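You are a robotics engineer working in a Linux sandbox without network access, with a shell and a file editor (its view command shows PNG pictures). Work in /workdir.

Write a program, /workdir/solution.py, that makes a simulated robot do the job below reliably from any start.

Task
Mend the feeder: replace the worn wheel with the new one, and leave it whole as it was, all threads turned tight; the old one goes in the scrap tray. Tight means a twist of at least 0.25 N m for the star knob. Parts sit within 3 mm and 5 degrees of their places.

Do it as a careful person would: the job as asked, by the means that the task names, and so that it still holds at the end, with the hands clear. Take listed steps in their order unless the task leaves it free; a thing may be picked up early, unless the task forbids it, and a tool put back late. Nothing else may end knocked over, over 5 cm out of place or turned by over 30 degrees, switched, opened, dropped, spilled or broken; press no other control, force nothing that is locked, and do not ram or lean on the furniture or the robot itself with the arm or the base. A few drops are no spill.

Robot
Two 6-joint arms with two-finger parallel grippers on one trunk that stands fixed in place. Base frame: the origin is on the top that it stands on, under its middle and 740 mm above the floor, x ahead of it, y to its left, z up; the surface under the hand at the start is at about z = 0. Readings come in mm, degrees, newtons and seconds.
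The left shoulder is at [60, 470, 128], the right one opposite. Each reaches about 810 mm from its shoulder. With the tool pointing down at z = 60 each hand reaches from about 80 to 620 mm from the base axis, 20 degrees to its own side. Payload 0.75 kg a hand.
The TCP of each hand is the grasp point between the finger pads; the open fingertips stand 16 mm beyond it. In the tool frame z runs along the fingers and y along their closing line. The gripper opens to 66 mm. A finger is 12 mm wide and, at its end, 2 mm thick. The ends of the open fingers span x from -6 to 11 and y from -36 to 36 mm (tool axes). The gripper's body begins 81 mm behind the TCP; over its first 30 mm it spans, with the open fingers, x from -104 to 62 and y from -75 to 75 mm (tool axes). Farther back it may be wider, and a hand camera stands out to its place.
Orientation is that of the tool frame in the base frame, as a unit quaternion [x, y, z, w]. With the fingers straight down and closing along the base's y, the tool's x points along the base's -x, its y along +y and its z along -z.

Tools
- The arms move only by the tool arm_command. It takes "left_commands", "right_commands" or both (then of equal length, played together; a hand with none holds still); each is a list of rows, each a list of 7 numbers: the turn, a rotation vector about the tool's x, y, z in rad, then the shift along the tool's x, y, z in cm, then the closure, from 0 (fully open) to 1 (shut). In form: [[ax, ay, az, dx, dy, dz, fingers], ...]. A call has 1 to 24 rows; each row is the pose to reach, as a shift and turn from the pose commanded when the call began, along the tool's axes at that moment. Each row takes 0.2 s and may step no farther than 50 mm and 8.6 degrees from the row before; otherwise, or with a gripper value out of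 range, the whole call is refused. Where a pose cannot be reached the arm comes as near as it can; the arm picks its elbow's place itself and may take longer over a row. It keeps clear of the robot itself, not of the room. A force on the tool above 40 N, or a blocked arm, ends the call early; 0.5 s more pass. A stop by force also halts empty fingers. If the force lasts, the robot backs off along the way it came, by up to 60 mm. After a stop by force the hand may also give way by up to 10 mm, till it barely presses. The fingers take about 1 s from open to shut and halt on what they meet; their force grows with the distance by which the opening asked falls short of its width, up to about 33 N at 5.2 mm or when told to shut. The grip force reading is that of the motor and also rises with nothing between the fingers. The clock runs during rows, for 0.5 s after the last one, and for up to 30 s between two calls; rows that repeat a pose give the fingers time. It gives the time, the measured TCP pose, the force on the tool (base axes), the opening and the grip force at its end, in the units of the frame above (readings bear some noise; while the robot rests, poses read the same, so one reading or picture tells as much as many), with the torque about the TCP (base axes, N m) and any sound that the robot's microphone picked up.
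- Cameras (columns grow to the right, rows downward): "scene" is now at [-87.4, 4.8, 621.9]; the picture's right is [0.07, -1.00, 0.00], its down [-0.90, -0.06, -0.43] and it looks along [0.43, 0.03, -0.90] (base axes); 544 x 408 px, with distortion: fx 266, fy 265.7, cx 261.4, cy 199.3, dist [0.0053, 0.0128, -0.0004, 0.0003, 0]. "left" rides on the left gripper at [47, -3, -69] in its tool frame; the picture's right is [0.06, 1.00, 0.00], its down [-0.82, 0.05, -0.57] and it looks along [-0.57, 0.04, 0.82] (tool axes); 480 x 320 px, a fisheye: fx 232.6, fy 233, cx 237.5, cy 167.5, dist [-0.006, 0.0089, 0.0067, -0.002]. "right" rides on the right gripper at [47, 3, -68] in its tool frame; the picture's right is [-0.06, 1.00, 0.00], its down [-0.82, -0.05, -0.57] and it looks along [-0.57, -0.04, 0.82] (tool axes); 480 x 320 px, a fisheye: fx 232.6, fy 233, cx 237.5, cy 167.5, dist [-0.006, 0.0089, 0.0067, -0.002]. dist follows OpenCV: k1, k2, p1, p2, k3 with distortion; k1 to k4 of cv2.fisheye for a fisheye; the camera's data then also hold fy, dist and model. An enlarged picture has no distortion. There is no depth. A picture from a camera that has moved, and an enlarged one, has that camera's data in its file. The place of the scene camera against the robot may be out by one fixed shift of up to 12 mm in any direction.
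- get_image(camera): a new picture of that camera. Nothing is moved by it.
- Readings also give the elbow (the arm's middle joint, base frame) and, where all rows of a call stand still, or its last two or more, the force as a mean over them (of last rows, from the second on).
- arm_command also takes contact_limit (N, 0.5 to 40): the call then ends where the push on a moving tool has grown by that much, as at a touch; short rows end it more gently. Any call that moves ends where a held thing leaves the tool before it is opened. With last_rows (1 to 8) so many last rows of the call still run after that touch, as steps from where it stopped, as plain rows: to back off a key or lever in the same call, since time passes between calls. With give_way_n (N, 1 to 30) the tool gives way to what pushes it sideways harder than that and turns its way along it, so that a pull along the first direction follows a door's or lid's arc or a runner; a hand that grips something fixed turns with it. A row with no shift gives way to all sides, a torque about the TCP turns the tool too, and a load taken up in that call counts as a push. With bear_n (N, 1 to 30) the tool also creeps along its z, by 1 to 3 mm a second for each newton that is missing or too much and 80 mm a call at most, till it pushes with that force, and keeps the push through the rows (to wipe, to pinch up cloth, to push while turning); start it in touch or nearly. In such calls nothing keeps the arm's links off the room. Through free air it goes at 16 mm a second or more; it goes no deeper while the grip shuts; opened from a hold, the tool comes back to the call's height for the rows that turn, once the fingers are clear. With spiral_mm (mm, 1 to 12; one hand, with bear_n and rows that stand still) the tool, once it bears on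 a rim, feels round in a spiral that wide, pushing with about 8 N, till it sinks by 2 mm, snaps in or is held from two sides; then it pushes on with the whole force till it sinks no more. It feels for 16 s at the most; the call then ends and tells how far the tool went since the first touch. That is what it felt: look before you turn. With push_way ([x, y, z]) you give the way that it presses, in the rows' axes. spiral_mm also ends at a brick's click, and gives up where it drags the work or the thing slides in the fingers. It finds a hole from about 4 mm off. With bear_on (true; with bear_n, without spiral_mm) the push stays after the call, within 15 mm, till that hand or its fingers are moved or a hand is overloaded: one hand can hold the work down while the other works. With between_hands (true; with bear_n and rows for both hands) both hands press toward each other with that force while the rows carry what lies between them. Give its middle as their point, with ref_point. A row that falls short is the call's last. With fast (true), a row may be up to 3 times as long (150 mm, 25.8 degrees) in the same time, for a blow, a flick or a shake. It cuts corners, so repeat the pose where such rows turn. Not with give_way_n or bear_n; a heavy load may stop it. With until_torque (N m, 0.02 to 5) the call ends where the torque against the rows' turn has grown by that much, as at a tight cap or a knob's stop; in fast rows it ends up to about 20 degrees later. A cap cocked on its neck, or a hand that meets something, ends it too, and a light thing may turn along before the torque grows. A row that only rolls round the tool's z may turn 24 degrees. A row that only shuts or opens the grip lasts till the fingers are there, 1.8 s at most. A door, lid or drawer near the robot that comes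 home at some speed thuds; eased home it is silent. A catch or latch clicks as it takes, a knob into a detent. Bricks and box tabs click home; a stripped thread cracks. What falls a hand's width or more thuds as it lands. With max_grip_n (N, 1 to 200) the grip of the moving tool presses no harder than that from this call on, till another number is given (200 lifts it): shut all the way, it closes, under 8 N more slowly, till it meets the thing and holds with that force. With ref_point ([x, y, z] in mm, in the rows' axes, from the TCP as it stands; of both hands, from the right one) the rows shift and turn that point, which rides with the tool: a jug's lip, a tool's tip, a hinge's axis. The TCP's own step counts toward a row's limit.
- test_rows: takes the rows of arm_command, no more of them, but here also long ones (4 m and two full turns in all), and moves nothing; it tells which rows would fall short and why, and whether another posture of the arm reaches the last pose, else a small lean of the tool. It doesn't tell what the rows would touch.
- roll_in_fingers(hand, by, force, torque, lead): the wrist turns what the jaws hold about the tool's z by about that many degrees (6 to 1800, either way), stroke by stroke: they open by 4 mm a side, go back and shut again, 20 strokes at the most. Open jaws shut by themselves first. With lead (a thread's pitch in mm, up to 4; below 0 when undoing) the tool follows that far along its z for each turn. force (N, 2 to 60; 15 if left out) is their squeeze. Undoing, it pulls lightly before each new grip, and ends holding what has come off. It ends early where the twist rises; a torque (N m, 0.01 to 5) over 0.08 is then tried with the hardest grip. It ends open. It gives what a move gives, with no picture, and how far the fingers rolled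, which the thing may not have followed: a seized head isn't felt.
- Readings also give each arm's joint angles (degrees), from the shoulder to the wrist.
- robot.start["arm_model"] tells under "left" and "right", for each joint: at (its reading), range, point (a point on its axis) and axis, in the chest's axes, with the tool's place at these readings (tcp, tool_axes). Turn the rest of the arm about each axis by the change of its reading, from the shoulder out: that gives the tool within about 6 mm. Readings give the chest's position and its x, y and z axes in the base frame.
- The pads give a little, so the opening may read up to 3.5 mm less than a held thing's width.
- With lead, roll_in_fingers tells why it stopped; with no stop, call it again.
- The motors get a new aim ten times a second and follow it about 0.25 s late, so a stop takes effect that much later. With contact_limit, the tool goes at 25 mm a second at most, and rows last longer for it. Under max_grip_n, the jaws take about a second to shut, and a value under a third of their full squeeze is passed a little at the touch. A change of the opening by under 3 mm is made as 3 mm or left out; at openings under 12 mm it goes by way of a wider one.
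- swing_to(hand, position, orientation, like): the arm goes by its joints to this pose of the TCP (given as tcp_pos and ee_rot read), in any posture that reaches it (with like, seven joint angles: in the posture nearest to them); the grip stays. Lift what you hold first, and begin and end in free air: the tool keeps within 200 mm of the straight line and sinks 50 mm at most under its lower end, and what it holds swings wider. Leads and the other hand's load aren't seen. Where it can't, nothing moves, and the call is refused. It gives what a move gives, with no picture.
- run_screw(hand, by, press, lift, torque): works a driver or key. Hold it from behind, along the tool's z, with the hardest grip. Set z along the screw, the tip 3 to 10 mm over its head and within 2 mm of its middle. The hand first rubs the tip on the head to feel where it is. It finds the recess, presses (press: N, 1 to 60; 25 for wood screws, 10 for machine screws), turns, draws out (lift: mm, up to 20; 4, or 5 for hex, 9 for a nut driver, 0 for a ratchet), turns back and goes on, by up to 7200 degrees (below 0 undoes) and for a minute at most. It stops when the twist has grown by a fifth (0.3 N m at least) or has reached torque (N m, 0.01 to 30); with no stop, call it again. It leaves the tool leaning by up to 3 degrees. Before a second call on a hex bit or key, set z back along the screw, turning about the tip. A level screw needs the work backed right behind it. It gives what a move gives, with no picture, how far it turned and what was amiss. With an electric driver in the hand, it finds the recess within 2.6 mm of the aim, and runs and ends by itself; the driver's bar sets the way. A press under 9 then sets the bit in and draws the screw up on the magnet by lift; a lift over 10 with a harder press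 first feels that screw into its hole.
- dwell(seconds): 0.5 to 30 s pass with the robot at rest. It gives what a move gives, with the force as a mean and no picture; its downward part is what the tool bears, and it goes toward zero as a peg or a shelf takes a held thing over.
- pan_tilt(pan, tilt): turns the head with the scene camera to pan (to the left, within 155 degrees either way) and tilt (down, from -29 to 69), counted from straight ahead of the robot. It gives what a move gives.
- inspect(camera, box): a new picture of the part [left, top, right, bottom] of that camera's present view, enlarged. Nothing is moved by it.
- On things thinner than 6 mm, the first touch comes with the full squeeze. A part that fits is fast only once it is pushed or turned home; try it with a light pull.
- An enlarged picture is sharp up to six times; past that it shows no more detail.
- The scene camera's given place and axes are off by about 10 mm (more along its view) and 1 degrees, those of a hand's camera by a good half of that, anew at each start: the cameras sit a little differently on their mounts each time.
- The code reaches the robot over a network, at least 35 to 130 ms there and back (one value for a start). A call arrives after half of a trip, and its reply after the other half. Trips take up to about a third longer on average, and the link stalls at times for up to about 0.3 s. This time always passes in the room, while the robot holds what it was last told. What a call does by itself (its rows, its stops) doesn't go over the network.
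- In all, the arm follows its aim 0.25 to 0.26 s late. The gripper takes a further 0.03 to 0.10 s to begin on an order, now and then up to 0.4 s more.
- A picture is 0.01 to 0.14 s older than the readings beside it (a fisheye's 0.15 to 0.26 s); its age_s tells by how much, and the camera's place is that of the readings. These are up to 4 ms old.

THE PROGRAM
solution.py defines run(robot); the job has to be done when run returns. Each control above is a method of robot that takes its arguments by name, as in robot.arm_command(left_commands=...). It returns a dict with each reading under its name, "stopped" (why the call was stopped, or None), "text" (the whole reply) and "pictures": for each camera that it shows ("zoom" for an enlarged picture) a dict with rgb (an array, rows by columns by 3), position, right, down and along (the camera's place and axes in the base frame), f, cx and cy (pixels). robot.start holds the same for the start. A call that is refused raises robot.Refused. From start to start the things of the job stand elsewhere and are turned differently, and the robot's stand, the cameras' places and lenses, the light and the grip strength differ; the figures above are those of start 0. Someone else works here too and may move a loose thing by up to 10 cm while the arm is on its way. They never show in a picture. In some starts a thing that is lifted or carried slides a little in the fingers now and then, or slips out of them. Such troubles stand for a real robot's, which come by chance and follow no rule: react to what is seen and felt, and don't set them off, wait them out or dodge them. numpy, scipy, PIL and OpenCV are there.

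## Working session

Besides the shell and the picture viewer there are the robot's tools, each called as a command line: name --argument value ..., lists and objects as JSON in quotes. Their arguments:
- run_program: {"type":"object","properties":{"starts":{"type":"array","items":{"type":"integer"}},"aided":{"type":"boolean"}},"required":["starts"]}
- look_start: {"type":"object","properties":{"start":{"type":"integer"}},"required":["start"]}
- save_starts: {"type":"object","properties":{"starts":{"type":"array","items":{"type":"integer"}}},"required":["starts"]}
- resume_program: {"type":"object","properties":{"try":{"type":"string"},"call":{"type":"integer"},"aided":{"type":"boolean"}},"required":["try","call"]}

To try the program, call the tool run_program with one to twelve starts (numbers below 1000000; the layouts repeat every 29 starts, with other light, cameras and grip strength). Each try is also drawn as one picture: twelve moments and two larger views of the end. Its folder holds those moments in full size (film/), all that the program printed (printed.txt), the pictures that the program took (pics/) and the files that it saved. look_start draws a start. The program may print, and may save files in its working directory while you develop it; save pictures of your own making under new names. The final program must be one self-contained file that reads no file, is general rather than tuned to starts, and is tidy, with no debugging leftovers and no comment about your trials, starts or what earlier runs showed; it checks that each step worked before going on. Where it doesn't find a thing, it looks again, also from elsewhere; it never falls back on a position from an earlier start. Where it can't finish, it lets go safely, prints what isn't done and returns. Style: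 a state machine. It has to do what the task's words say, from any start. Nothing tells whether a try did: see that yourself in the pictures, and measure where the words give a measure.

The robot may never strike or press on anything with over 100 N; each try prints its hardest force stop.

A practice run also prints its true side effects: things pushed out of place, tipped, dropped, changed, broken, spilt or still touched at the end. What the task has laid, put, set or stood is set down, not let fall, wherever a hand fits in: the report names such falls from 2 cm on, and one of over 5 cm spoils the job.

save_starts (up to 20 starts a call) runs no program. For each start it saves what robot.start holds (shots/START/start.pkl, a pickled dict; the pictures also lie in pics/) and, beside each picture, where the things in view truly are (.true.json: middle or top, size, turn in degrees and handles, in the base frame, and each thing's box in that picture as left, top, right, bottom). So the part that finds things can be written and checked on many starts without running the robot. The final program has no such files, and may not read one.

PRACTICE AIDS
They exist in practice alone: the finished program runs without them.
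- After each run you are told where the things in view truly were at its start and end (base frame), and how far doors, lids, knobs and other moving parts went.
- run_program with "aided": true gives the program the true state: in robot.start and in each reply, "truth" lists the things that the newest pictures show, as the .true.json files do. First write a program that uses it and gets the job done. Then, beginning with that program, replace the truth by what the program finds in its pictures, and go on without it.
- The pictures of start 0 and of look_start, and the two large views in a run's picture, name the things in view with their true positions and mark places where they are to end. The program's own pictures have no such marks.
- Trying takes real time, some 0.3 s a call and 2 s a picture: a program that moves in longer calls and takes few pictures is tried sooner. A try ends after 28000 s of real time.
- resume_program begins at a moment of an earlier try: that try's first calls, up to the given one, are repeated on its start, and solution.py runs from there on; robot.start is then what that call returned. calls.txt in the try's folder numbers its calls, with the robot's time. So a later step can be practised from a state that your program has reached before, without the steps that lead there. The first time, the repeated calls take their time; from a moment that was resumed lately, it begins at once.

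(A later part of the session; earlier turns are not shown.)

View /tmp/a.png

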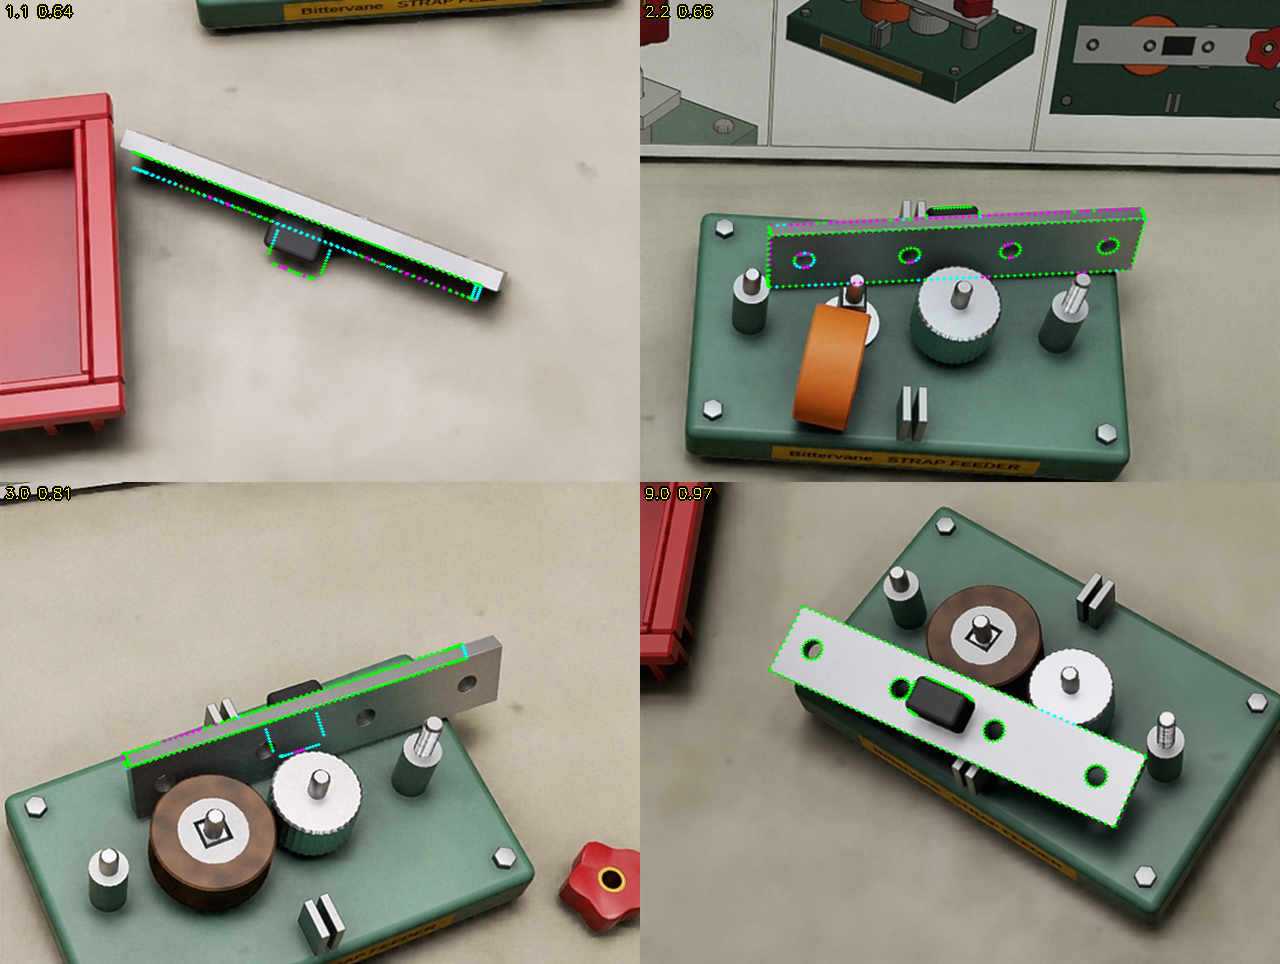

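```bash
cd /workdir; ls; wc -l src/*.py dev/*.py; cat mk.sh
```

```text
__pycache__
dev
mk.sh
mont.py
old
pics
runs
shots
solution.py
src
start0
   126 src/a_geometry.py
   262 src/b_vision.py
   202 src/c_models.py
   150 src/d_cameras.py
   316 src/e_arm.py
   233 src/f_bench.py
   548 src/g_job.py
    32 dev/ba0.py
    63 dev/base.py
    24 dev/coarse.py
    18 dev/e1.py
    23 dev/e2.py
    27 dev/e3.py
    42 dev/e4.py
    36 dev/e5.py
    14 dev/e6.py
    28 dev/e7.py
     4 dev/ed.py
    63 dev/exp_common.py
    80 dev/fake.py
    31 dev/fallen.py
    19 dev/flip.py
    88 dev/hooks.py
     5 dev/lag.py
    34 dev/lib.py
    13 dev/maps.py
    14 dev/maps2.py
    24 dev/patch.py
     7 dev/show.py
     9 dev/slips.py
    17 dev/stat.py
    14 dev/t1.py
    14 dev/t10.py
     5 dev/t11.py
    21 dev/t12.py
    30 dev/t13.py
    35 dev/t2.py
    15 dev/t3.py
    17 dev/t4.py
    47 dev/t5.py
    21 dev/t6.py
     7 dev/t7.py
     6 dev/t8.py
    17 dev/t9.py
     9 dev/tq.py
    60 dev/x_drop.py
    18 dev/x_torque.py
  2888 total
#!/bin/bash
cd /workdir; cat src/[a-z]_*.py "$@" > solution.py; python3 -m py_compile solution.py
```

```bash
cd /workdir; cat src/a_geometry.py src/b_vision.py
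```

```text
"""Mend the strap feeder: knob off, bridge plate off, worn wheel to the tray, new wheel on, plate on, knob tight.

The scene camera gives a map of the bench. The hand cameras fit outline models to the feeder and the parts, and
these fits correct the arms' readings, so that each part is set by sight and then lowered by feel.
Lengths are in mm, angles in degrees unless said otherwise, poses are 4 x 4 matrices.
"""

from collections import Counter
from enum import Enum

import cv2
import numpy as np
from scipy.optimize import least_squares
from scipy.spatial import ConvexHull
from scipy.spatial.transform import Rotation

inv = np.linalg.inv
norm = np.linalg.norm
UP = np.array([0.0, 0.0, 1.0])
SAME = np.eye(4)


class Trouble(Exception):
    """A step did not work as it should."""


# ---------------------------------------------------------------- poses

def rot(vector):
    return Rotation.from_rotvec(vector).as_matrix()


def rotvec(matrix):
    return Rotation.from_matrix(matrix).as_rotvec()


def squared(matrix):
    """The rotation nearest to a matrix."""
    return Rotation.from_matrix(matrix).as_matrix()


def pose(position=(0, 0, 0), rotation=np.eye(3)):
    T = np.eye(4)
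    T[:3, :3], T[:3, 3] = rotation, position
    return T


def flat(x=0.0, y=0.0, z=0.0, yaw=0.0):
    """An upright pose."""
    c, s = np.cos(np.radians(yaw)), np.sin(np.radians(yaw))
    return np.array([[c, -s, 0, x], [s, c, 0, y], [0, 0, 1, z], [0, 0, 0, 1]])


def downward(x, y, z, yaw):
    """A tool pose with the fingers down and the camera's side towards yaw."""
    return flat(x, y, z, yaw) @ np.diag([1.0, -1.0, -1.0, 1.0])


def raised(T, height):
    return flat(z=height) @ T


def backed(tool, distance):
    """A tool pose drawn back along its fingers."""
    return tool @ flat(z=-distance)


def yaw_of(T):
    return np.degrees(np.arctan2(T[..., 1, 0], T[..., 0, 0]))


def tilt_of(T):
    """How far the pose's z leans from straight up."""
    return np.degrees(np.arccos(np.clip(T[..., 2, 2], -1, 1)))


def levelled(T, z=0.0):
    return flat(T[0, 3], T[1, 3], z, yaw_of(T))


def apart(A, B):
    """The level distance between poses."""
    return norm(A[..., :2, 3] - B[..., :2, 3], axis=-1)


def wrap(degrees, period=360.0):
    return (degrees + period / 2) % period - period / 2


def carry(T, points):
    """Points of a frame, in the outer frame; for one pose or an array of them."""
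    return np.asarray(points, float) @ np.swapaxes(T[..., :3, :3], -1, -2) + T[..., None, :3, 3]


def gap(A, B):
    """The shift and the turn (rad) from pose A to pose B, along the outer axes."""
    return np.r_[B[:3, 3] - A[:3, 3], rotvec(B[:3, :3] @ A[:3, :3].T)]


def nudged(T, step):
    """The inverse of gap."""
    return pose(T[:3, 3] + step[:3], rot(step[3:]) @ T[:3, :3])


def unit(vectors):
    return vectors / np.maximum(norm(vectors, axis=-1, keepdims=True), 1e-9)


def spread(mm, degrees):
    """A covariance of a pose, from standard deviations (one or three of each)."""
    return np.diag(np.r_[np.ones(3) * mm, np.ones(3) * np.radians(degrees)] ** 2)


def turned(covariance, T):
    """A pose's covariance along the axes of T, from that along the outer axes."""
    turn = np.kron(np.eye(2), T[:3, :3].T)
    return turn @ covariance @ turn.T


def excess(value, free, scale):
    """A cost that is nil up to free and one at scale beyond it."""
    return (np.maximum(value - free, 0) / scale) ** 2


def cheapest(costs):
    return np.unravel_index(np.argmin(costs), np.shape(costs))

# ---------------------------------------------------------------- fitting outlines to pictures

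# An edge is known by the colour channel (weights on log R, G, B) that falls from its inside outward.
# The last kinds allow two channels: brown may lie on green or on red, and bare metal mirrors the room.
GREEN, BRIGHT, DARK, RED, WARM, YELLOW, COOL, METAL, BROWN, EITHER = range(10)
CHANNELS = np.array([[-1, 1, 0], [0.3, 0.15, 0.15], [-0.2, -0.2, -0.2], [0.6, -0.6, 0],
                     [0.5, 0, -0.5], [0, 0.6, -0.6], [-1.5, 0, 1.5]], np.float32)
CHANNELS = CHANNELS[[(kind, kind) for kind in range(METAL)] + [(BRIGHT, COOL), (WARM, YELLOW), (BRIGHT, DARK)]]


class Shot:
    """An enlarged (pinhole) picture."""

    def __init__(self, picture):
        self.rgb = cv2.GaussianBlur(picture["rgb"].astype(np.float32), (0, 0), 0.8)
        self.log = np.log(self.rgb + 14)
        self.f = picture["f"]
        self.centre = np.array([picture["cx"], picture["cy"]])
        self.size = np.array(self.rgb.shape[1::-1])

    def project(self, points):
        return points[..., :2] / np.maximum(points[..., 2:], 1.0) * self.f + self.centre


def sample(image, pixels):
    pixels = pixels.astype(np.float32)
    return cv2.remap(image, pixels[..., 0], pixels[..., 1], cv2.INTER_LINEAR, borderMode=cv2.BORDER_REPLICATE)


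def contrast(steps, kinds):
    """How well steps in log colour (a row of them for each outline point) suit the points' kinds of edge."""
    falls = steps @ CHANNELS[kinds].transpose(0, 2, 1)
    return np.maximum(falls[..., 0], falls[..., 1])


def edge_points(points, along, outward, kind, weight=1.0):
    """Rows of an outline: point (3), direction (3), a direction to the outside (3), kind, weight."""
    rows = np.empty((len(points), 11))
    rows[:, :3], rows[:, 3:6], rows[:, 6:9], rows[:, 9], rows[:, 10] = points, along, outward, kind, weight
    return rows


def line(a, b, outward, kind, step=3.0, weight=1.0, trim=0.8):
    a, b = np.array(a, float), np.array(b, float)
    length = norm(b - a)
    s = np.linspace(trim, length - trim, max(2, int(length / step)))[:, None]
    return edge_points(a + unit(b - a) * s, unit(b - a), outward, kind, weight)


def polygon(corners, z, kind, step=3.0, weight=1.0, trim=0.8):
    """The outline of a level polygon with its corners given anticlockwise."""
    corners = np.c_[corners, np.full(len(corners), z)]
    return np.vstack([line(a, b, unit(np.cross(b - a, UP)), kind, step, weight, trim)
                      for a, b in zip(corners, np.roll(corners, -1, 0))])


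def loop(points, z, kind, weight=1.0):
    """The outline of a smooth level curve with its points given anticlockwise."""
    points = np.c_[points, np.full(len(points), z)]
    along = unit(np.roll(points, -1, 0) - np.roll(points, 1, 0))
    return edge_points(points, along, np.cross(along, UP), kind, weight)


def circle(radius, x=0.0, y=0.0, count=32, start=0.0):
    angles = np.radians(start) + np.arange(count) * 2 * np.pi / count
    return np.c_[x + radius * np.cos(angles), y + radius * np.sin(angles)]


def rectangle(half_x, half_y, x=0.0, y=0.0):
    return np.array([[1, 1], [-1, 1], [-1, -1], [1, -1]]) * [half_x, half_y] + [x, y]


def facing(rows, eye):
    """How squarely the wall at each outline point faces the eye (a cosine)."""
    return np.sum(rows[:, 6:9] * unit(eye - rows[:, :3]), 1)


def walled(points, z0, z1, eye, kind, foot_weight=0.5):
    """The silhouette of a prism with a smooth section."""
    top, foot = loop(points, z1, kind), loop(points, z0, kind, foot_weight)
    seen = facing(top, eye)
    rows = [top[(seen < 0) == (eye[2] > z1)], foot[((seen < 0) == (eye[2] < z0)) & (np.abs(seen) > 0.05)]]
    for i in np.flatnonzero(seen * np.roll(seen, -1) < 0):
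        j = (i + 1) % len(points)
        p = points[i] + (points[j] - points[i]) * seen[i] / (seen[i] - seen[j])
        rows.append(line((*p, z0), (*p, z1), top[i, 6:9], kind, trim=2.0))
    return np.vstack(rows)


def on_faces(marks, z0, z1, eye):
    """Level marks, put on whichever of a body's two level faces is plainly in view."""
    rows = [marks + np.eye(11)[2] * z for z, side in ((z0, -1), (z1, 1)) if side * unit(eye - z * UP)[2] > 0.25]
    return rows[0] if rows else marks[:0]


def rounded_box(low, high, radius, eye, kind, step=4.0, foot_weight=0.3):
    """The silhouette of a box with rounded edges."""
    low, high = np.array(low, float) + radius, np.array(high, float) - radius
    rows = []
    for axis in range(3):
        across = [k for k in range(3) if k != axis]
        for signs in ((1, 1), (1, -1), (-1, 1), (-1, -1)):
            a = low.copy()
            a[across] = np.where(np.array(signs) > 0, high[across], low[across])
            view = (eye - a)[across]
            for side in (1, -1):
                angle = np.arctan2(view[1], view[0]) + side * np.arccos(min(1.0, radius / norm(view)))
                out = np.zeros(3)
                out[across] = np.cos(angle), np.sin(angle)
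                if np.all(out[across] * signs >= 0):
                    b = a.copy()
                    b[axis] = high[axis]
                    weight = foot_weight if axis < 2 and signs[1] < 0 else 1.0
                    rows.append(line(a + radius * out, b + radius * out, out, kind, step, weight))
    return np.vstack(rows)


def corners_of(block):
    """The corners of an upright prism, given as its section and its lower and upper height."""
    section, low, high = block
    return np.vstack([np.c_[section, np.full(len(section), z)] for z in (low, high)])


def solid(points):
    """A convex body, as the planes that bound it."""
    return np.unique(np.round(ConvexHull(points).equations, 6), axis=0)


def prism(*block):
    return solid(corners_of(block))


def placed(solids, T, margin=0.0):
    return [planes @ inv(T) - [0, 0, 0, margin] for planes in solids]


def hidden(points, solids):
    """Which points a body hides from the origin."""
    hit = np.zeros(len(points), bool)
    for planes in solids:
        slope = points @ planes[:, :3].T
        t = -planes[:, 3] / np.where(np.abs(slope) < 1e-9, 1e-9, slope)
        enter = np.where(slope < 0, t, 0).max(1)
        hit |= enter < np.where(slope >= 0, t, 1).min(1).clip(max=1)
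    return hit


def visible_outline(model, T, shot, blockers):
    """The model's outline at pose T (camera frame): points, pixels, outward pixel normals, kinds, weights."""
    rows = model.outline(inv(T)[:3, 3])
    points = carry(T, rows[:, :3])
    pixels = shot.project(points)
    along = unit(shot.project(points + 0.1 * rows[:, 3:6] @ T[:3, :3].T) - pixels)
    normals = np.c_[along[:, 1], -along[:, 0]]
    side = np.sum(normals * (shot.project(points + 0.1 * rows[:, 6:9] @ T[:3, :3].T) - pixels), 1)
    normals *= np.sign(side)[:, None]
    keep = (points[:, 2] > 20) & np.all((pixels > 5) & (pixels < shot.size - 6), 1)
    beside = points + 1.2 * np.c_[normals, np.zeros(len(normals))]
    keep &= ~hidden(points, placed(model.solids, T, -0.4) + blockers) & ~hidden(beside, blockers)
    return points[keep], pixels[keep], normals[keep], rows[keep, 9].astype(int), rows[keep, 10]


def seek_edges(shot, pixels, normals, kinds, reach):
    """For each outline point: how far outward its edge lies in the picture (pixels), and how clear it is."""
    steps = np.arange(-np.ceil(reach) - 3, np.ceil(reach) + 3.1, 0.5)
    rays = pixels[:, None] + steps[None, :, None] * normals[:, None]
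    sideways = normals[:, None, ::-1] * [1, -1]
    rgb = sum(sample(shot.rgb, rays + k * sideways) for k in (-1, 0, 1)) / 3
    fall = contrast(np.log((rgb[:, :-8] + 14) / (rgb[:, 8:] + 14)), kinds)[:, 1:-1]
    slope = norm(rgb[:, 2:] - rgb[:, :-2], axis=2)[:, 3:-3]
    left, mid, right = slope[:, :-2], slope[:, 1:-1], slope[:, 2:]
    at = steps[5:-5]
    clear = np.clip(fall / 0.15, 0, 1) * np.clip(mid / 12, 0, 1) * (mid >= left) * (mid > right)
    best = np.argmax(clear * (mid + 1) ** 0.25 * np.exp(-0.5 * (at / reach) ** 2), 1)
    n = np.arange(len(pixels))
    left, mid, right = left[n, best], mid[n, best], right[n, best]
    finer = 0.25 * (right - left) / np.maximum(2 * mid - left - right, 1e-6)
    return at[best] + np.clip(finer, -0.25, 0.25), clear[n, best]


def best_shift(model, T, shot, blockers, mm):
    """Slide the model across the view by up to mm; returns the best score and the pose for it."""
    points, pixels, normals, kinds, _ = visible_outline(model, T, shot, blockers)
    if len(points) < 12:
        return 0.0, T
    every = max(1, len(points) // 150)
    points, normals, kinds = points[::every], normals[::every], kinds[::every]
    scale, sight = shot.f / np.median(points[:, 2]), unit(points.mean(0))
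    step = max(1.5 / scale, mm / 16)
    grid = np.mgrid[-mm:mm + 1e-6:step, -mm:mm + 1e-6:step].reshape(2, -1).T
    across = unit(np.cross((0, 1, 0), sight))
    shifts = grid @ [across, np.cross(sight, across)]
    image = cv2.GaussianBlur(shot.log, (0, 0), step * scale * 0.6)
    at, out = shot.project(np.float32(points)[:, None] + np.float32(shifts)), normals[:, None] * (1 + step * scale)
    fall = contrast(sample(image, at - out) - sample(image, at + out), kinds)
    score = np.clip(fall / 0.25, -0.5, 1).mean(0) * (1 - 0.1 * (norm(grid, axis=1) / mm) ** 2)
    return score.max(), nudged(T, np.r_[shifts[np.argmax(score)], 0, 0, 0])


class Fit:
    """A model's pose in the camera's frame, fitted to the edges in a picture."""

    def __init__(self, model, shot, start, guess, doubt, blockers, reach):
        self.model, self.shot, self.blockers = model, shot, blockers
        self.T, self.cov, self.share, self.count = start, doubt, 0.0, 0
        for mm in np.r_[np.geomspace(reach, 0.6, 6), 0.5, 0.5]:
            if not self.refine(guess, inv(doubt), mm):
                break

    @property
    def good(self):
        return self.share >= self.model.least_share and self.count >= self.model.least_count

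    def refine(self, guess, prior, mm):
        """One step towards the edges within mm; keeps the share of the outline that lies on edges."""
        points, pixels, normals, kinds, weight = visible_outline(self.model, self.T, self.shot, self.blockers)
        if len(points) < 12:
            self.share, self.count = 0.0, 0
            return False
        reach = np.clip(mm * self.shot.f / np.median(points[:, 2]), 2.0, 40.0)
        offset, clear = seek_edges(self.shot, pixels, normals, kinds, reach)
        pull = np.c_[normals, -np.sum(normals * points[:, :2], 1) / points[:, 2]] * self.shot.f / points[:, 2:]
        J, step, scale = np.c_[pull, np.cross(points - self.T[:3, 3], pull)], np.zeros(6), reach / 3
        for _ in range(5):
            w = weight * clear / (1 + ((offset - J @ step) / scale) ** 2) ** 2 / (2 * scale) ** 2
            self.cov = inv(J.T @ (J * w[:, None]) + prior)
            step = self.cov @ (J.T @ (w * offset) + prior @ gap(self.T, guess))
        self.T = nudged(self.T, step)
        met = (np.abs(offset - J @ step) < 1.4) & (clear > 0.25)
        self.share, self.count = np.average(met, weights=weight), int(met.sum())
        return True


def best_fit(model, shot, poses, doubt, blockers, search):
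    """Fit a model that is expected at one of these poses, with this covariance (camera frame).

    It is turned about its own z and moved along the line of sight, in steps that shift its outline by some
    millimetres, and slid across the view by up to search mm. The likeliest of these guesses are refined.
    """
    guesses = []
    for T in poses:
        sight, axis = unit(T[:3, 3]), T[:3, 2]
        turns = ladder(min(np.radians(model.period / 2), 2 * np.sqrt(axis @ doubt[3:, 3:] @ axis)), 5 / model.radius)
        depths = ladder(2 * np.sqrt(sight @ doubt[:3, :3] @ sight), 7 / model.radius * norm(T[:3, 3]))
        guesses += [nudged(T, np.r_[sight * mm, axis * angle]) for angle in turns for mm in depths]
    slid = [(*best_shift(model, guess, shot, blockers, search), guess) for guess in guesses]
    best = None
    for _, start, guess in sorted(slid, key=lambda s: -s[0])[:5 + 2 * len(poses)]:
        fit = Fit(model, shot, start, guess, doubt, blockers, np.clip(search / 3, 2.0, 6.0))
        if best is None or fit.share * min(fit.count, 60) > best.share * min(best.count, 60):
            best = fit
        if best.good and best.share > 0.9:
            break
    return best


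def ladder(limit, step):
    """Values a step apart, either side of nil, up to about a limit."""
    count = int(limit / step + 0.4)
    return step * np.arange(-count, count + 1)
```

```bash
cd /workdir; cat src/c_models.py src/d_cameras.py
```

```text
# ---------------------------------------------------------------- the things (origin under them)

POST_X, SHAFT_X, IDLER_X, STUD_X = -74.0, -28.0, 19.0, 68.0
THREAD_LENGTH, THREAD_PITCH = 7.7, 1.25
FULL_OPENING = 66.0


def grasp(x, y, z, yaw, lean=0.0, ahead=3.0):
    """A tool pose with the middle of the pads, which lies ahead of the TCP, at a point."""
    return downward(x, y, z, yaw) @ pose(rotation=rot([0, np.radians(lean), 0])) @ flat(-ahead)


def turnings(middle, angles):
    """Poses that turn a thing about its middle, by yaw, pitch and roll."""
    return np.array([pose(middle, turn) @ pose(np.negative(middle))
                     for turn in Rotation.from_euler("ZYX", angles, degrees=True).as_matrix()])


def all_round(middle, angles):
    """Grasps from all sides, with the closing line through a point and turned by each yaw, pitch and roll."""
    grasps = [backed(grasp(*middle, 0, lean), mm) for mm in (8, 13) for lean in range(0, 360, 10)]
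    return (turnings(middle, angles)[:, None] @ grasps).reshape(-1, 4, 4)


class Thing:
    """What is known of a thing's shape and looks.

    blocks: prisms that enclose it. solids: bodies that hide parts of its own outline. period: the turn after which
    it looks the same. twins: poses in which it looks nearly the same. patch, level and tint: the shape, height and
    colour of the patch by which it is first found. The colour is given by ranges for the logs of red over green,
    of green over blue and of the brightness, each against the table's.
    """

    period, twins, least_share, least_count = 360, [SAME], 0.7, 50

    def __init__(self):
        self.hull = [prism(*block) for block in self.blocks]
        self.bounds = np.vstack([corners_of(block) for block in self.blocks])
        self.radius = norm(self.bounds[:, :2], axis=1).max()
        self.foot = polygon(self.blocks[0][0], 0, DARK, 15.0, trim=0.0)[:, :3]

    def lowest(self, T):
        return carry(T, self.bounds)[:, 2].min()


class Feeder(Thing):
    """The base with its bolts, strap guides and pins; x points to the stud."""

    name, period, least_count = "feeder", 180, 70
    blocks = ([(rectangle(100, 60), 0, 30), (circle(18.5, IDLER_X, count=12), 30, 58)]
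              + [(rectangle(5.2, 8, 0, y), 30, 51) for y in (-48.5, 48.5)]
              + [(circle(8, x, count=8), 30, 59) for x in (POST_X, STUD_X)]
              + [(circle(4, x, count=8), 30, 70) for x in (POST_X, SHAFT_X, IDLER_X)]
              + [(circle(4, STUD_X, count=8), 59, 83)])
    patch, level, tint = rectangle(100, 60), 30, [(-9, -0.1), (-0.12, 9), (-2.4, 9)]
    guides = [rectangle(1.75, 8.05, x, y) for x in (-3.45, 3.45) for y in (-48.5, 48.5)]
    marks = np.vstack([polygon(circle(4.5, x, y, 6), 32.9, BRIGHT, 2.0, trim=1.3) for x, y in rectangle(88, 48)]
                      + [polygon(guide, 51.0, BRIGHT, 3.0, 0.5) for guide in guides]
                      + [loop(circle(2.8, x, count=12), 71.0, BRIGHT, 0.5) for x in (POST_X, SHAFT_X, IDLER_X)]
                      + [loop(circle(8.0, x, count=24), 59.1, BRIGHT) for x in (POST_X, STUD_X)]
                      + [loop(circle(3.0, STUD_X, count=12), 83.1, BRIGHT),
                         loop(circle(14.05, SHAFT_X, count=24), 33.7, BRIGHT)])
    solids = ([prism(guide, 29, 51) for guide in guides]
              + [prism(circle(8, x, count=12), 29, 59) for x in (POST_X, STUD_X)]
              + [prism(circle(4.6, x, count=10), 57, 69.3) for x in (POST_X, SHAFT_X, IDLER_X)]
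              + [prism(circle(4.6, STUD_X, count=10), 59, 81.5), prism(circle(18.5, IDLER_X, count=12), 29, 58),
                 prism(rectangle(6.6, 6.6, SHAFT_X), 34, 57)])

    def outline(self, eye):
        return np.vstack([rounded_box((-100, -60, 0.5), (100, 60, 29.7), 5.0, eye, GREEN), self.marks])


class Tray(Thing):
    name, period, least_share, least_count = "scrap tray", 180, 0.55, 30
    blocks = ([(rectangle(85, 70), 0, 0.1)] + [(rectangle(5, 70, x), 0, 40) for x in (-80, 80)]
              + [(rectangle(85, 5, 0, y), 0, 40) for y in (-65, 65)])
    patch, level, tint = rectangle(85, 70), 35, [(0.35, 9), (-9, 0.15), (-9, 9)]
    solids, floor = [], 4.0

    def outline(self, eye):
        return polygon(rectangle(85, 70), 40, RED, 3.0, trim=4.0)


class Part(Thing):
    """A thing that the hands move.

    seat: its pose on the feeder. thread: how far it rises there before it is free. entry: how far above the seat
    it leaves the pins. size: of what the pads grip. opening: of the fingers round it. grasps: tool poses in its
    frame. tumbles: how it may lie after a fall. odd_grasps: tool poses for taking it up from there.
    """

    thread = 0.0
    tumbles = turnings((0, 0, 12), [(0, 0, 0)] + [(yaw, 0, roll) for yaw in range(0, 360, 24) for roll in (30, 60, 90)])

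    def width(self, grasp):
        return norm(grasp[:3, 1] * self.size)

    def slant(self, T):
        """How far a pose is from one in which the part would settle the right way up."""
        return tilt_of(T)


class Knob(Part):
    name, period, least_share = "star knob", 72, 0.55
    blocks = [(circle(19.5, count=12), 0, 19.5)]
    patch, level, tint = circle(18), 16, [(0.2, 9), (-9, 0.15), (-9, 9)]
    solids = [prism(circle(14.5, count=10), 3, 19)]
    star = circle(1.0, count=80) * (16.87 + 1.95 * np.cos(np.arange(80) * np.pi / 8))[:, None]
    bush = np.vstack([loop(circle(5.94, count=24), 0, YELLOW), loop(circle(4.25, count=24), 0, DARK, 0.3)])
    twins = [SAME, pose((0, 0, 22.25), rot([np.pi, 0, 0]))]
    seat, thread, entry, size, opening = flat(STUD_X, 0, 66.8), THREAD_LENGTH, 16.5, (35.5, 35.5, 19.0), 50.0
    grasps = np.array([grasp(0, 0, 21, yaw, ahead=0.0) for yaw in range(0, 360, 72)])
    odd_grasps = all_round((0, 0, 11), [(yaw, 0, 0) for yaw in range(0, 360, 18)] + [(0, 0, 90), (0, 0, -90)])

    def outline(self, eye):
        return np.vstack([walled(self.star, 3.0, 19.25, eye, RED), on_faces(self.bush, 0.0, 19.25, eye)])


class Plate(Part):
    name, twins, least_share = "bridge plate", [SAME, flat(-4, 0, 0, 180)], 0.65
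    blocks = [(rectangle(86, 16, -2), 0, 7), (rectangle(12.5, 8, -4.5), 7, 25)]
    patch, level, tint = rectangle(86, 15), 7, [(-0.2, 0.02), (-9, -0.04), (-0.8, 9)]
    solids = [prism(*blocks[0]), prism(rectangle(11.5, 7, -4.5), 7, 24)]
    top = polygon(rectangle(86, 16.05, -2), 7, METAL)
    box = np.vstack([polygon(rectangle(86, 16.05, -2), z, EITHER) for z in (0, 7)]
                    + [line((x, y, 0), (x, y, 7), (x, y, 0), EITHER, 1.0) for x, y in rectangle(86, 16.05, -2)])
    holes = np.vstack([loop(circle(4.62, x, count=16), 0, DARK) for x in (POST_X, SHAFT_X, IDLER_X, STUD_X)])
    seat, entry, size, opening = flat(0, 0, 59.8), 23.5, (24.5, 15.7, 18.0), 35.0
    grasps = np.array([grasp(-4.5, 0, 27.5, yaw, lean) for yaw in (90, -90) for lean in (0, 10, -10)])
    tumbles = turnings((0, 0, 7), [(0, pitch, roll) for pitch in (0, 15, -15) for roll in range(-110, 111, 22)])
    odd_grasps = all_round((-4.5, 0, 20), [(90, 0, 0), (-90, 0, 0)])
    odd_grasps = odd_grasps[tilt_of(odd_grasps) > 95]

    def outline(self, eye):
        bar = self.top if unit(eye)[2] > 0.55 else self.box
        handle = rounded_box((-16.85, -7.85, 0), (7.85, 7.85, 24.95), 3.0, eye, DARK, 1.5)
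        return np.vstack([bar, on_faces(self.holes, 0, 7, eye), handle[handle[:, 2] > 9]])


class Wheel(Part):
    period = 90
    blocks = [(circle(26.5, count=16), 0, 24)]
    patch, level = circle(27), 18
    solids = [prism(circle(25.5, count=16), 1, 23)]
    hub = np.vstack([loop(circle(14.57, count=40), 0, COOL), polygon(rectangle(6.35, 6.35), 0, DARK, 1.3)])
    seat, entry, size, opening = flat(SHAFT_X, 0, 33.7), 37.5, (51.5, 51.5, 24.0), FULL_OPENING
    grasps = np.array([grasp(0, 0, 21, yaw, lean) for yaw in range(0, 360, 15) for lean in (0, 12, -12)])
    odd_grasps = all_round((0, 0, 12), [(yaw, 0, 0) for yaw in range(0, 360, 15)] + [(0, 0, 90), (0, 0, -90)])

    def __init__(self, name, rim, tint):
        super().__init__()
        self.name, self.rim, self.tint = name, rim, tint

    def slant(self, T):
        return np.minimum(tilt_of(T), 180 - tilt_of(T))

    def outline(self, eye):
        return np.vstack([walled(circle(26, count=72), 1.05, 22.95, eye, self.rim), on_faces(self.hub, 0, 24, eye)])


FEEDER, TRAY, KNOB, PLATE = Feeder(), Tray(), Knob(), Plate()
NEW_WHEEL = Wheel("new wheel", WARM, [(0.15, 9), (0.17, 9), (-1.2, 9)])
WORN_WHEEL = Wheel("worn wheel", BROWN, [(0.09, 0.5), (-0.04, 0.3), (-2.6, -0.3)])
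THINGS = [FEEDER, TRAY, NEW_WHEEL, WORN_WHEEL, PLATE, KNOB]


class Fingers:
    """The two fingers at a given opening, in the tool's frame."""

    solids, radius, period, least_share, least_count = [], 60.0, 360, 0.85, 60

    def __init__(self, opening):
        self.half = opening / 2

    def outline(self, eye):
        rows = []
        for side in (1, -1):
            near, far = np.array([8.6, side * (self.half + 0.1), 16.0]), np.array([-1.5, side * self.half, 15.6])
            rows += [line(near, near + (5.3, side * 16.1, -31), (1, 0, 0), DARK, 1.5),
                     line(near, far, (0, -side, 0), DARK, 0.7),
                     line(far, far + (-15.6, side * 4.5, -41), (0, -side, 0), DARK, 1.5)]
        return np.vstack(rows)

    def hull(self):
        finger = np.array([[8.6, 0, 16], [8.6, 1, 16], [-1.5, 0, 16], [-1.5, 1, 16], [19, 31, -44], [19, 4, -44],
                           [-24, 31, -44], [-24, 4, -44]])
        mount = np.array([[x, y, z] for x in (-30, 29) for y in (12, 90) for z in (-36, -62)])
        return [solid((body + (0, self.half, 0)) * (1, side, 1)) for body in (finger, mount) for side in (1, -1)]

    def skin(self):
        """Points on the outside of the fingers."""
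        points = np.array([[-6, 2, 16], [11, 2, 16], [-12, 10, 0], [13, 10, 0], [-18, 20, -20], [16, 20, -20],
                           [-24, 31, -44], [19, 31, -44]]) + (0, self.half, 0)
        return np.vstack([points, points * (1, -1, 1)])


# Points on the outside of the gripper's body, its camera and the wrist, in the tool's frame.
HAND = np.array([[x, y, z] for z in (-81, -150) for x, y in
                 [(-104, -20), (-104, 20), (-70, -45), (-70, 45), (-35, -75), (-35, 75), (35, -75), (35, 75),
                  (0, -75), (0, 75), (62, -25), (62, 25)]] + [[62, 0, -55]], float)


# ---------------------------------------------------------------- cameras

# The bench is mapped on a level grid.
CELL, GRID_CORNER, GRID_SHAPE = 4.0, np.array([-120.0, -680.0]), (210, 340)
GRID = np.indices(GRID_SHAPE).transpose(1, 2, 0) * CELL + GRID_CORNER


def paint(image, corners, value, corner=GRID_CORNER):
    """Fill the convex hull of level points on a grid."""
    cells = np.round((corners[:, :2] - corner)[:, ::-1] / CELL * 16).astype(np.int32)
    return cv2.fillConvexPoly(image, cv2.convexHull(cells), value, shift=4)


def disc(radius):
    return cv2.getStructuringElement(cv2.MORPH_ELLIPSE, (2 * round(radius / CELL) + 1,) * 2)


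def depth_in(mask):
    """How far each cell lies inside a mask."""
    return np.minimum(cv2.distanceTransform(mask.astype(np.uint8), cv2.DIST_L2, 5), 250) * CELL


def camera_pose(picture):
    return pose(picture["position"], squared(np.column_stack([picture["right"], picture["down"], picture["along"]])))


class Lens:
    """One of the robot's cameras."""

    def __init__(self, robot, name):
        picture = robot.start["pictures"][name]
        self.robot, self.name = robot, name
        self.size = np.array(picture["rgb"].shape[1::-1])
        self.f = np.array([picture["f"], picture.get("fy", picture["f"])])
        self.centre = np.array([picture["cx"], picture["cy"]])
        self.fisheye = picture.get("model") == "fisheye"
        self.dist = np.array(picture.get("dist", np.zeros(4)), float)[:4 if self.fisheye else 2]

    def project(self, points):
        rays = points[..., :2] / np.maximum(points[..., 2:], 1.0)
        radius = np.maximum(norm(rays, axis=-1, keepdims=True), 1e-9)
        bent = np.arctan(radius) if self.fisheye else radius
        bent = bent * (1 + sum(k * bent ** (2 * n + 2) for n, k in enumerate(self.dist)))
        return rays * bent / radius * self.f + self.centre

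    def picture(self):
        return self.robot.get_image(camera=self.name)["pictures"][self.name]

    def shoot(self, points, margin):
        """An enlarged picture round these points (camera frame), with a margin in mm."""
        depth = np.maximum(points[:, 2:], 20.0)
        rays = points[:, :2] / depth
        low = np.clip((rays - margin / depth).min(0), (-1.25, -1.7), (1.1, 0.75))
        high = np.clip((rays + margin / depth).max(0), low + 0.1, (1.25, 0.9))
        box = self.fisheye_box(low, high) if self.fisheye else self.plain_box(low, high)
        return Shot(self.robot.inspect(camera=self.name, box=[int(b) for b in box])["pictures"]["zoom"])

    def plain_box(self, low, high):
        low, high = self.project(np.c_[[low, high], [1, 1]])
        size = self.size * np.clip(max((high - low) / self.size), 1 / 6, 1)
        corner = np.clip((low + high - size) / 2, 0, self.size - size)
        return np.r_[corner, corner + size]

    def fisheye_box(self, low, high):
        """The box whose straightened picture, which is square, holds these rays."""
        K = np.array([[self.f[0], 0, self.centre[0]], [0, self.f[1], self.centre[1]], [0, 0, 1]])
        middle, half = (low + high) / 2, max(high - low) / 2

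        def misfit(box):
            pixels = np.array([[(u, v) for u in np.linspace(*box[::2], 5) for v in np.linspace(*box[1::2], 5)]])
            rays = cv2.fisheye.undistortPoints(pixels, K, self.dist).reshape(-1, 2)
            a, b = rays.min(0), rays.max(0)
            return [*((a + b) / 2 - middle), (b - a)[0] / 2 - half, 0.02 * ((b - a)[1] - half)]

        bounds = np.r_[0, 0, 24, 12], np.r_[self.size - (24, 12), self.size]
        centre = np.arctan(middle) * self.f + self.centre
        box = np.clip(np.r_[centre - 20, centre + 20], bounds[0] + 1, bounds[1] - 1)
        box = np.round(least_squares(misfit, box, bounds=bounds, max_nfev=30).x)
        return np.r_[box[:2], np.maximum(box[2:], box[:2] + (24, 12))]


class View:
    """A whole picture of the bench, laid out on the grid. An earlier picture from the same place shows changes."""

    def __init__(self, lens, camera=None, blockers=(), earlier=None):
        picture = lens.picture()
        self.lens, self.blockers = lens, list(blockers)
        self.camera = camera_pose(picture) if camera is None else camera
        self.log = np.log(cv2.GaussianBlur(picture["rgb"].astype(np.float32), (0, 0), 0.7) + 8)
        self.change = norm(self.log - (self.log if earlier is None else earlier), axis=2)
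        log, seen = self.laid_out(self.log, 0.0)
        middle = log[seen & (norm((GRID - (230, 0)) / (170, 380), axis=2) < 1)]
        middle = middle if len(middle) else log.reshape(-1, 3)
        self.table = np.median(middle[middle.sum(1) >= np.median(middle.sum(1))], 0)

    def laid_out(self, image, level):
        """The values that an image from this camera gives the cells at a height, and which cells it shows."""
        pixels = self.lens.project(carry(inv(self.camera), np.dstack([GRID, np.full(GRID_SHAPE, level)])))
        pixels = pixels.clip(-1e4, 1e4)
        return sample(image, pixels), np.all((pixels > 1) & (pixels < self.lens.size - 2), 2)

    def colours(self, level):
        log, seen = self.laid_out(self.log, level)
        r, g, b = np.moveaxis(log - self.table, 2, 0)
        return r - g, g - b, (r + g + b) / 3, seen

    def tinted(self, thing):
        """Which cells have a thing's colour."""
        *colours, seen = self.colours(thing.level)
        return np.all([seen] + [(c > low) & (c < high) for c, (low, high) in zip(colours, thing.tint)], 0)

    def changed(self, thing):
        """Which cells, at a thing's height, show something that was not there earlier."""
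        change, seen = self.laid_out(self.change, thing.level)
        return seen & (change > 0.25) & ~self.bare()

    def bare(self):
        """Which cells show the empty table."""
        red, yellow, light, seen = self.colours(0.0)
        warm, green = cv2.blur(red + yellow, (3, 3)), cv2.blur(yellow - red, (3, 3)) / 2
        even = np.hypot(*np.gradient(light)) < 0.045
        bare = (seen & even & (np.abs(warm - 0.04) < 0.12) & (np.abs(green) < 0.05) & (light > -1.0)).astype(np.uint8)
        return cv2.morphologyEx(cv2.morphologyEx(bare, cv2.MORPH_CLOSE, disc(4)), cv2.MORPH_OPEN, disc(20)) > 0

    def patches(self, thing, mask, count):
        """Poses in the arms' reach at which a mask shows a patch like the thing's, the likeliest first."""
        half = int(norm(thing.patch, axis=1).max() / CELL) + 6
        yaws = range(0, 180, 6) if thing.period >= 180 else [0]
        scores = []
        for yaw in yaws:
            corners = thing.patch @ flat(yaw=yaw)[:2, :2].T
            inside = paint(np.zeros((2 * half + 1,) * 2, np.float32), corners, 1.0, -half * CELL)
            rim = cv2.dilate(inside, disc(14)) - cv2.dilate(inside, disc(4))
            kernel = inside / inside.sum() - rim / rim.sum()
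            scores.append(cv2.filter2D(np.float32(mask), -1, kernel, borderType=cv2.BORDER_CONSTANT))
        near = (depth_in(~self.bare()) < thing.radius + 70) / (1 + excess(GRID[..., 0], 420, 140))
        score, turn = np.max(scores, 0) * near, np.argmax(scores, 0)
        found = []
        while len(found) < count and score.max() > 0.2:
            cell = np.unravel_index(np.argmax(score), GRID_SHAPE)
            found.append(flat(*GRID[cell], 0, yaws[turn[cell]]))
            score[norm(GRID - GRID[cell], axis=2) < (half - 2) * CELL] = 0
        return found

    def silhouette(self, thing, T):
        """Where the picture shows a thing against the table."""
        eye, points = self.camera[:3, 3], carry(T, thing.bounds)
        return eye + (points - eye) * eye[2] / (eye[2] - points[:, 2:])
```

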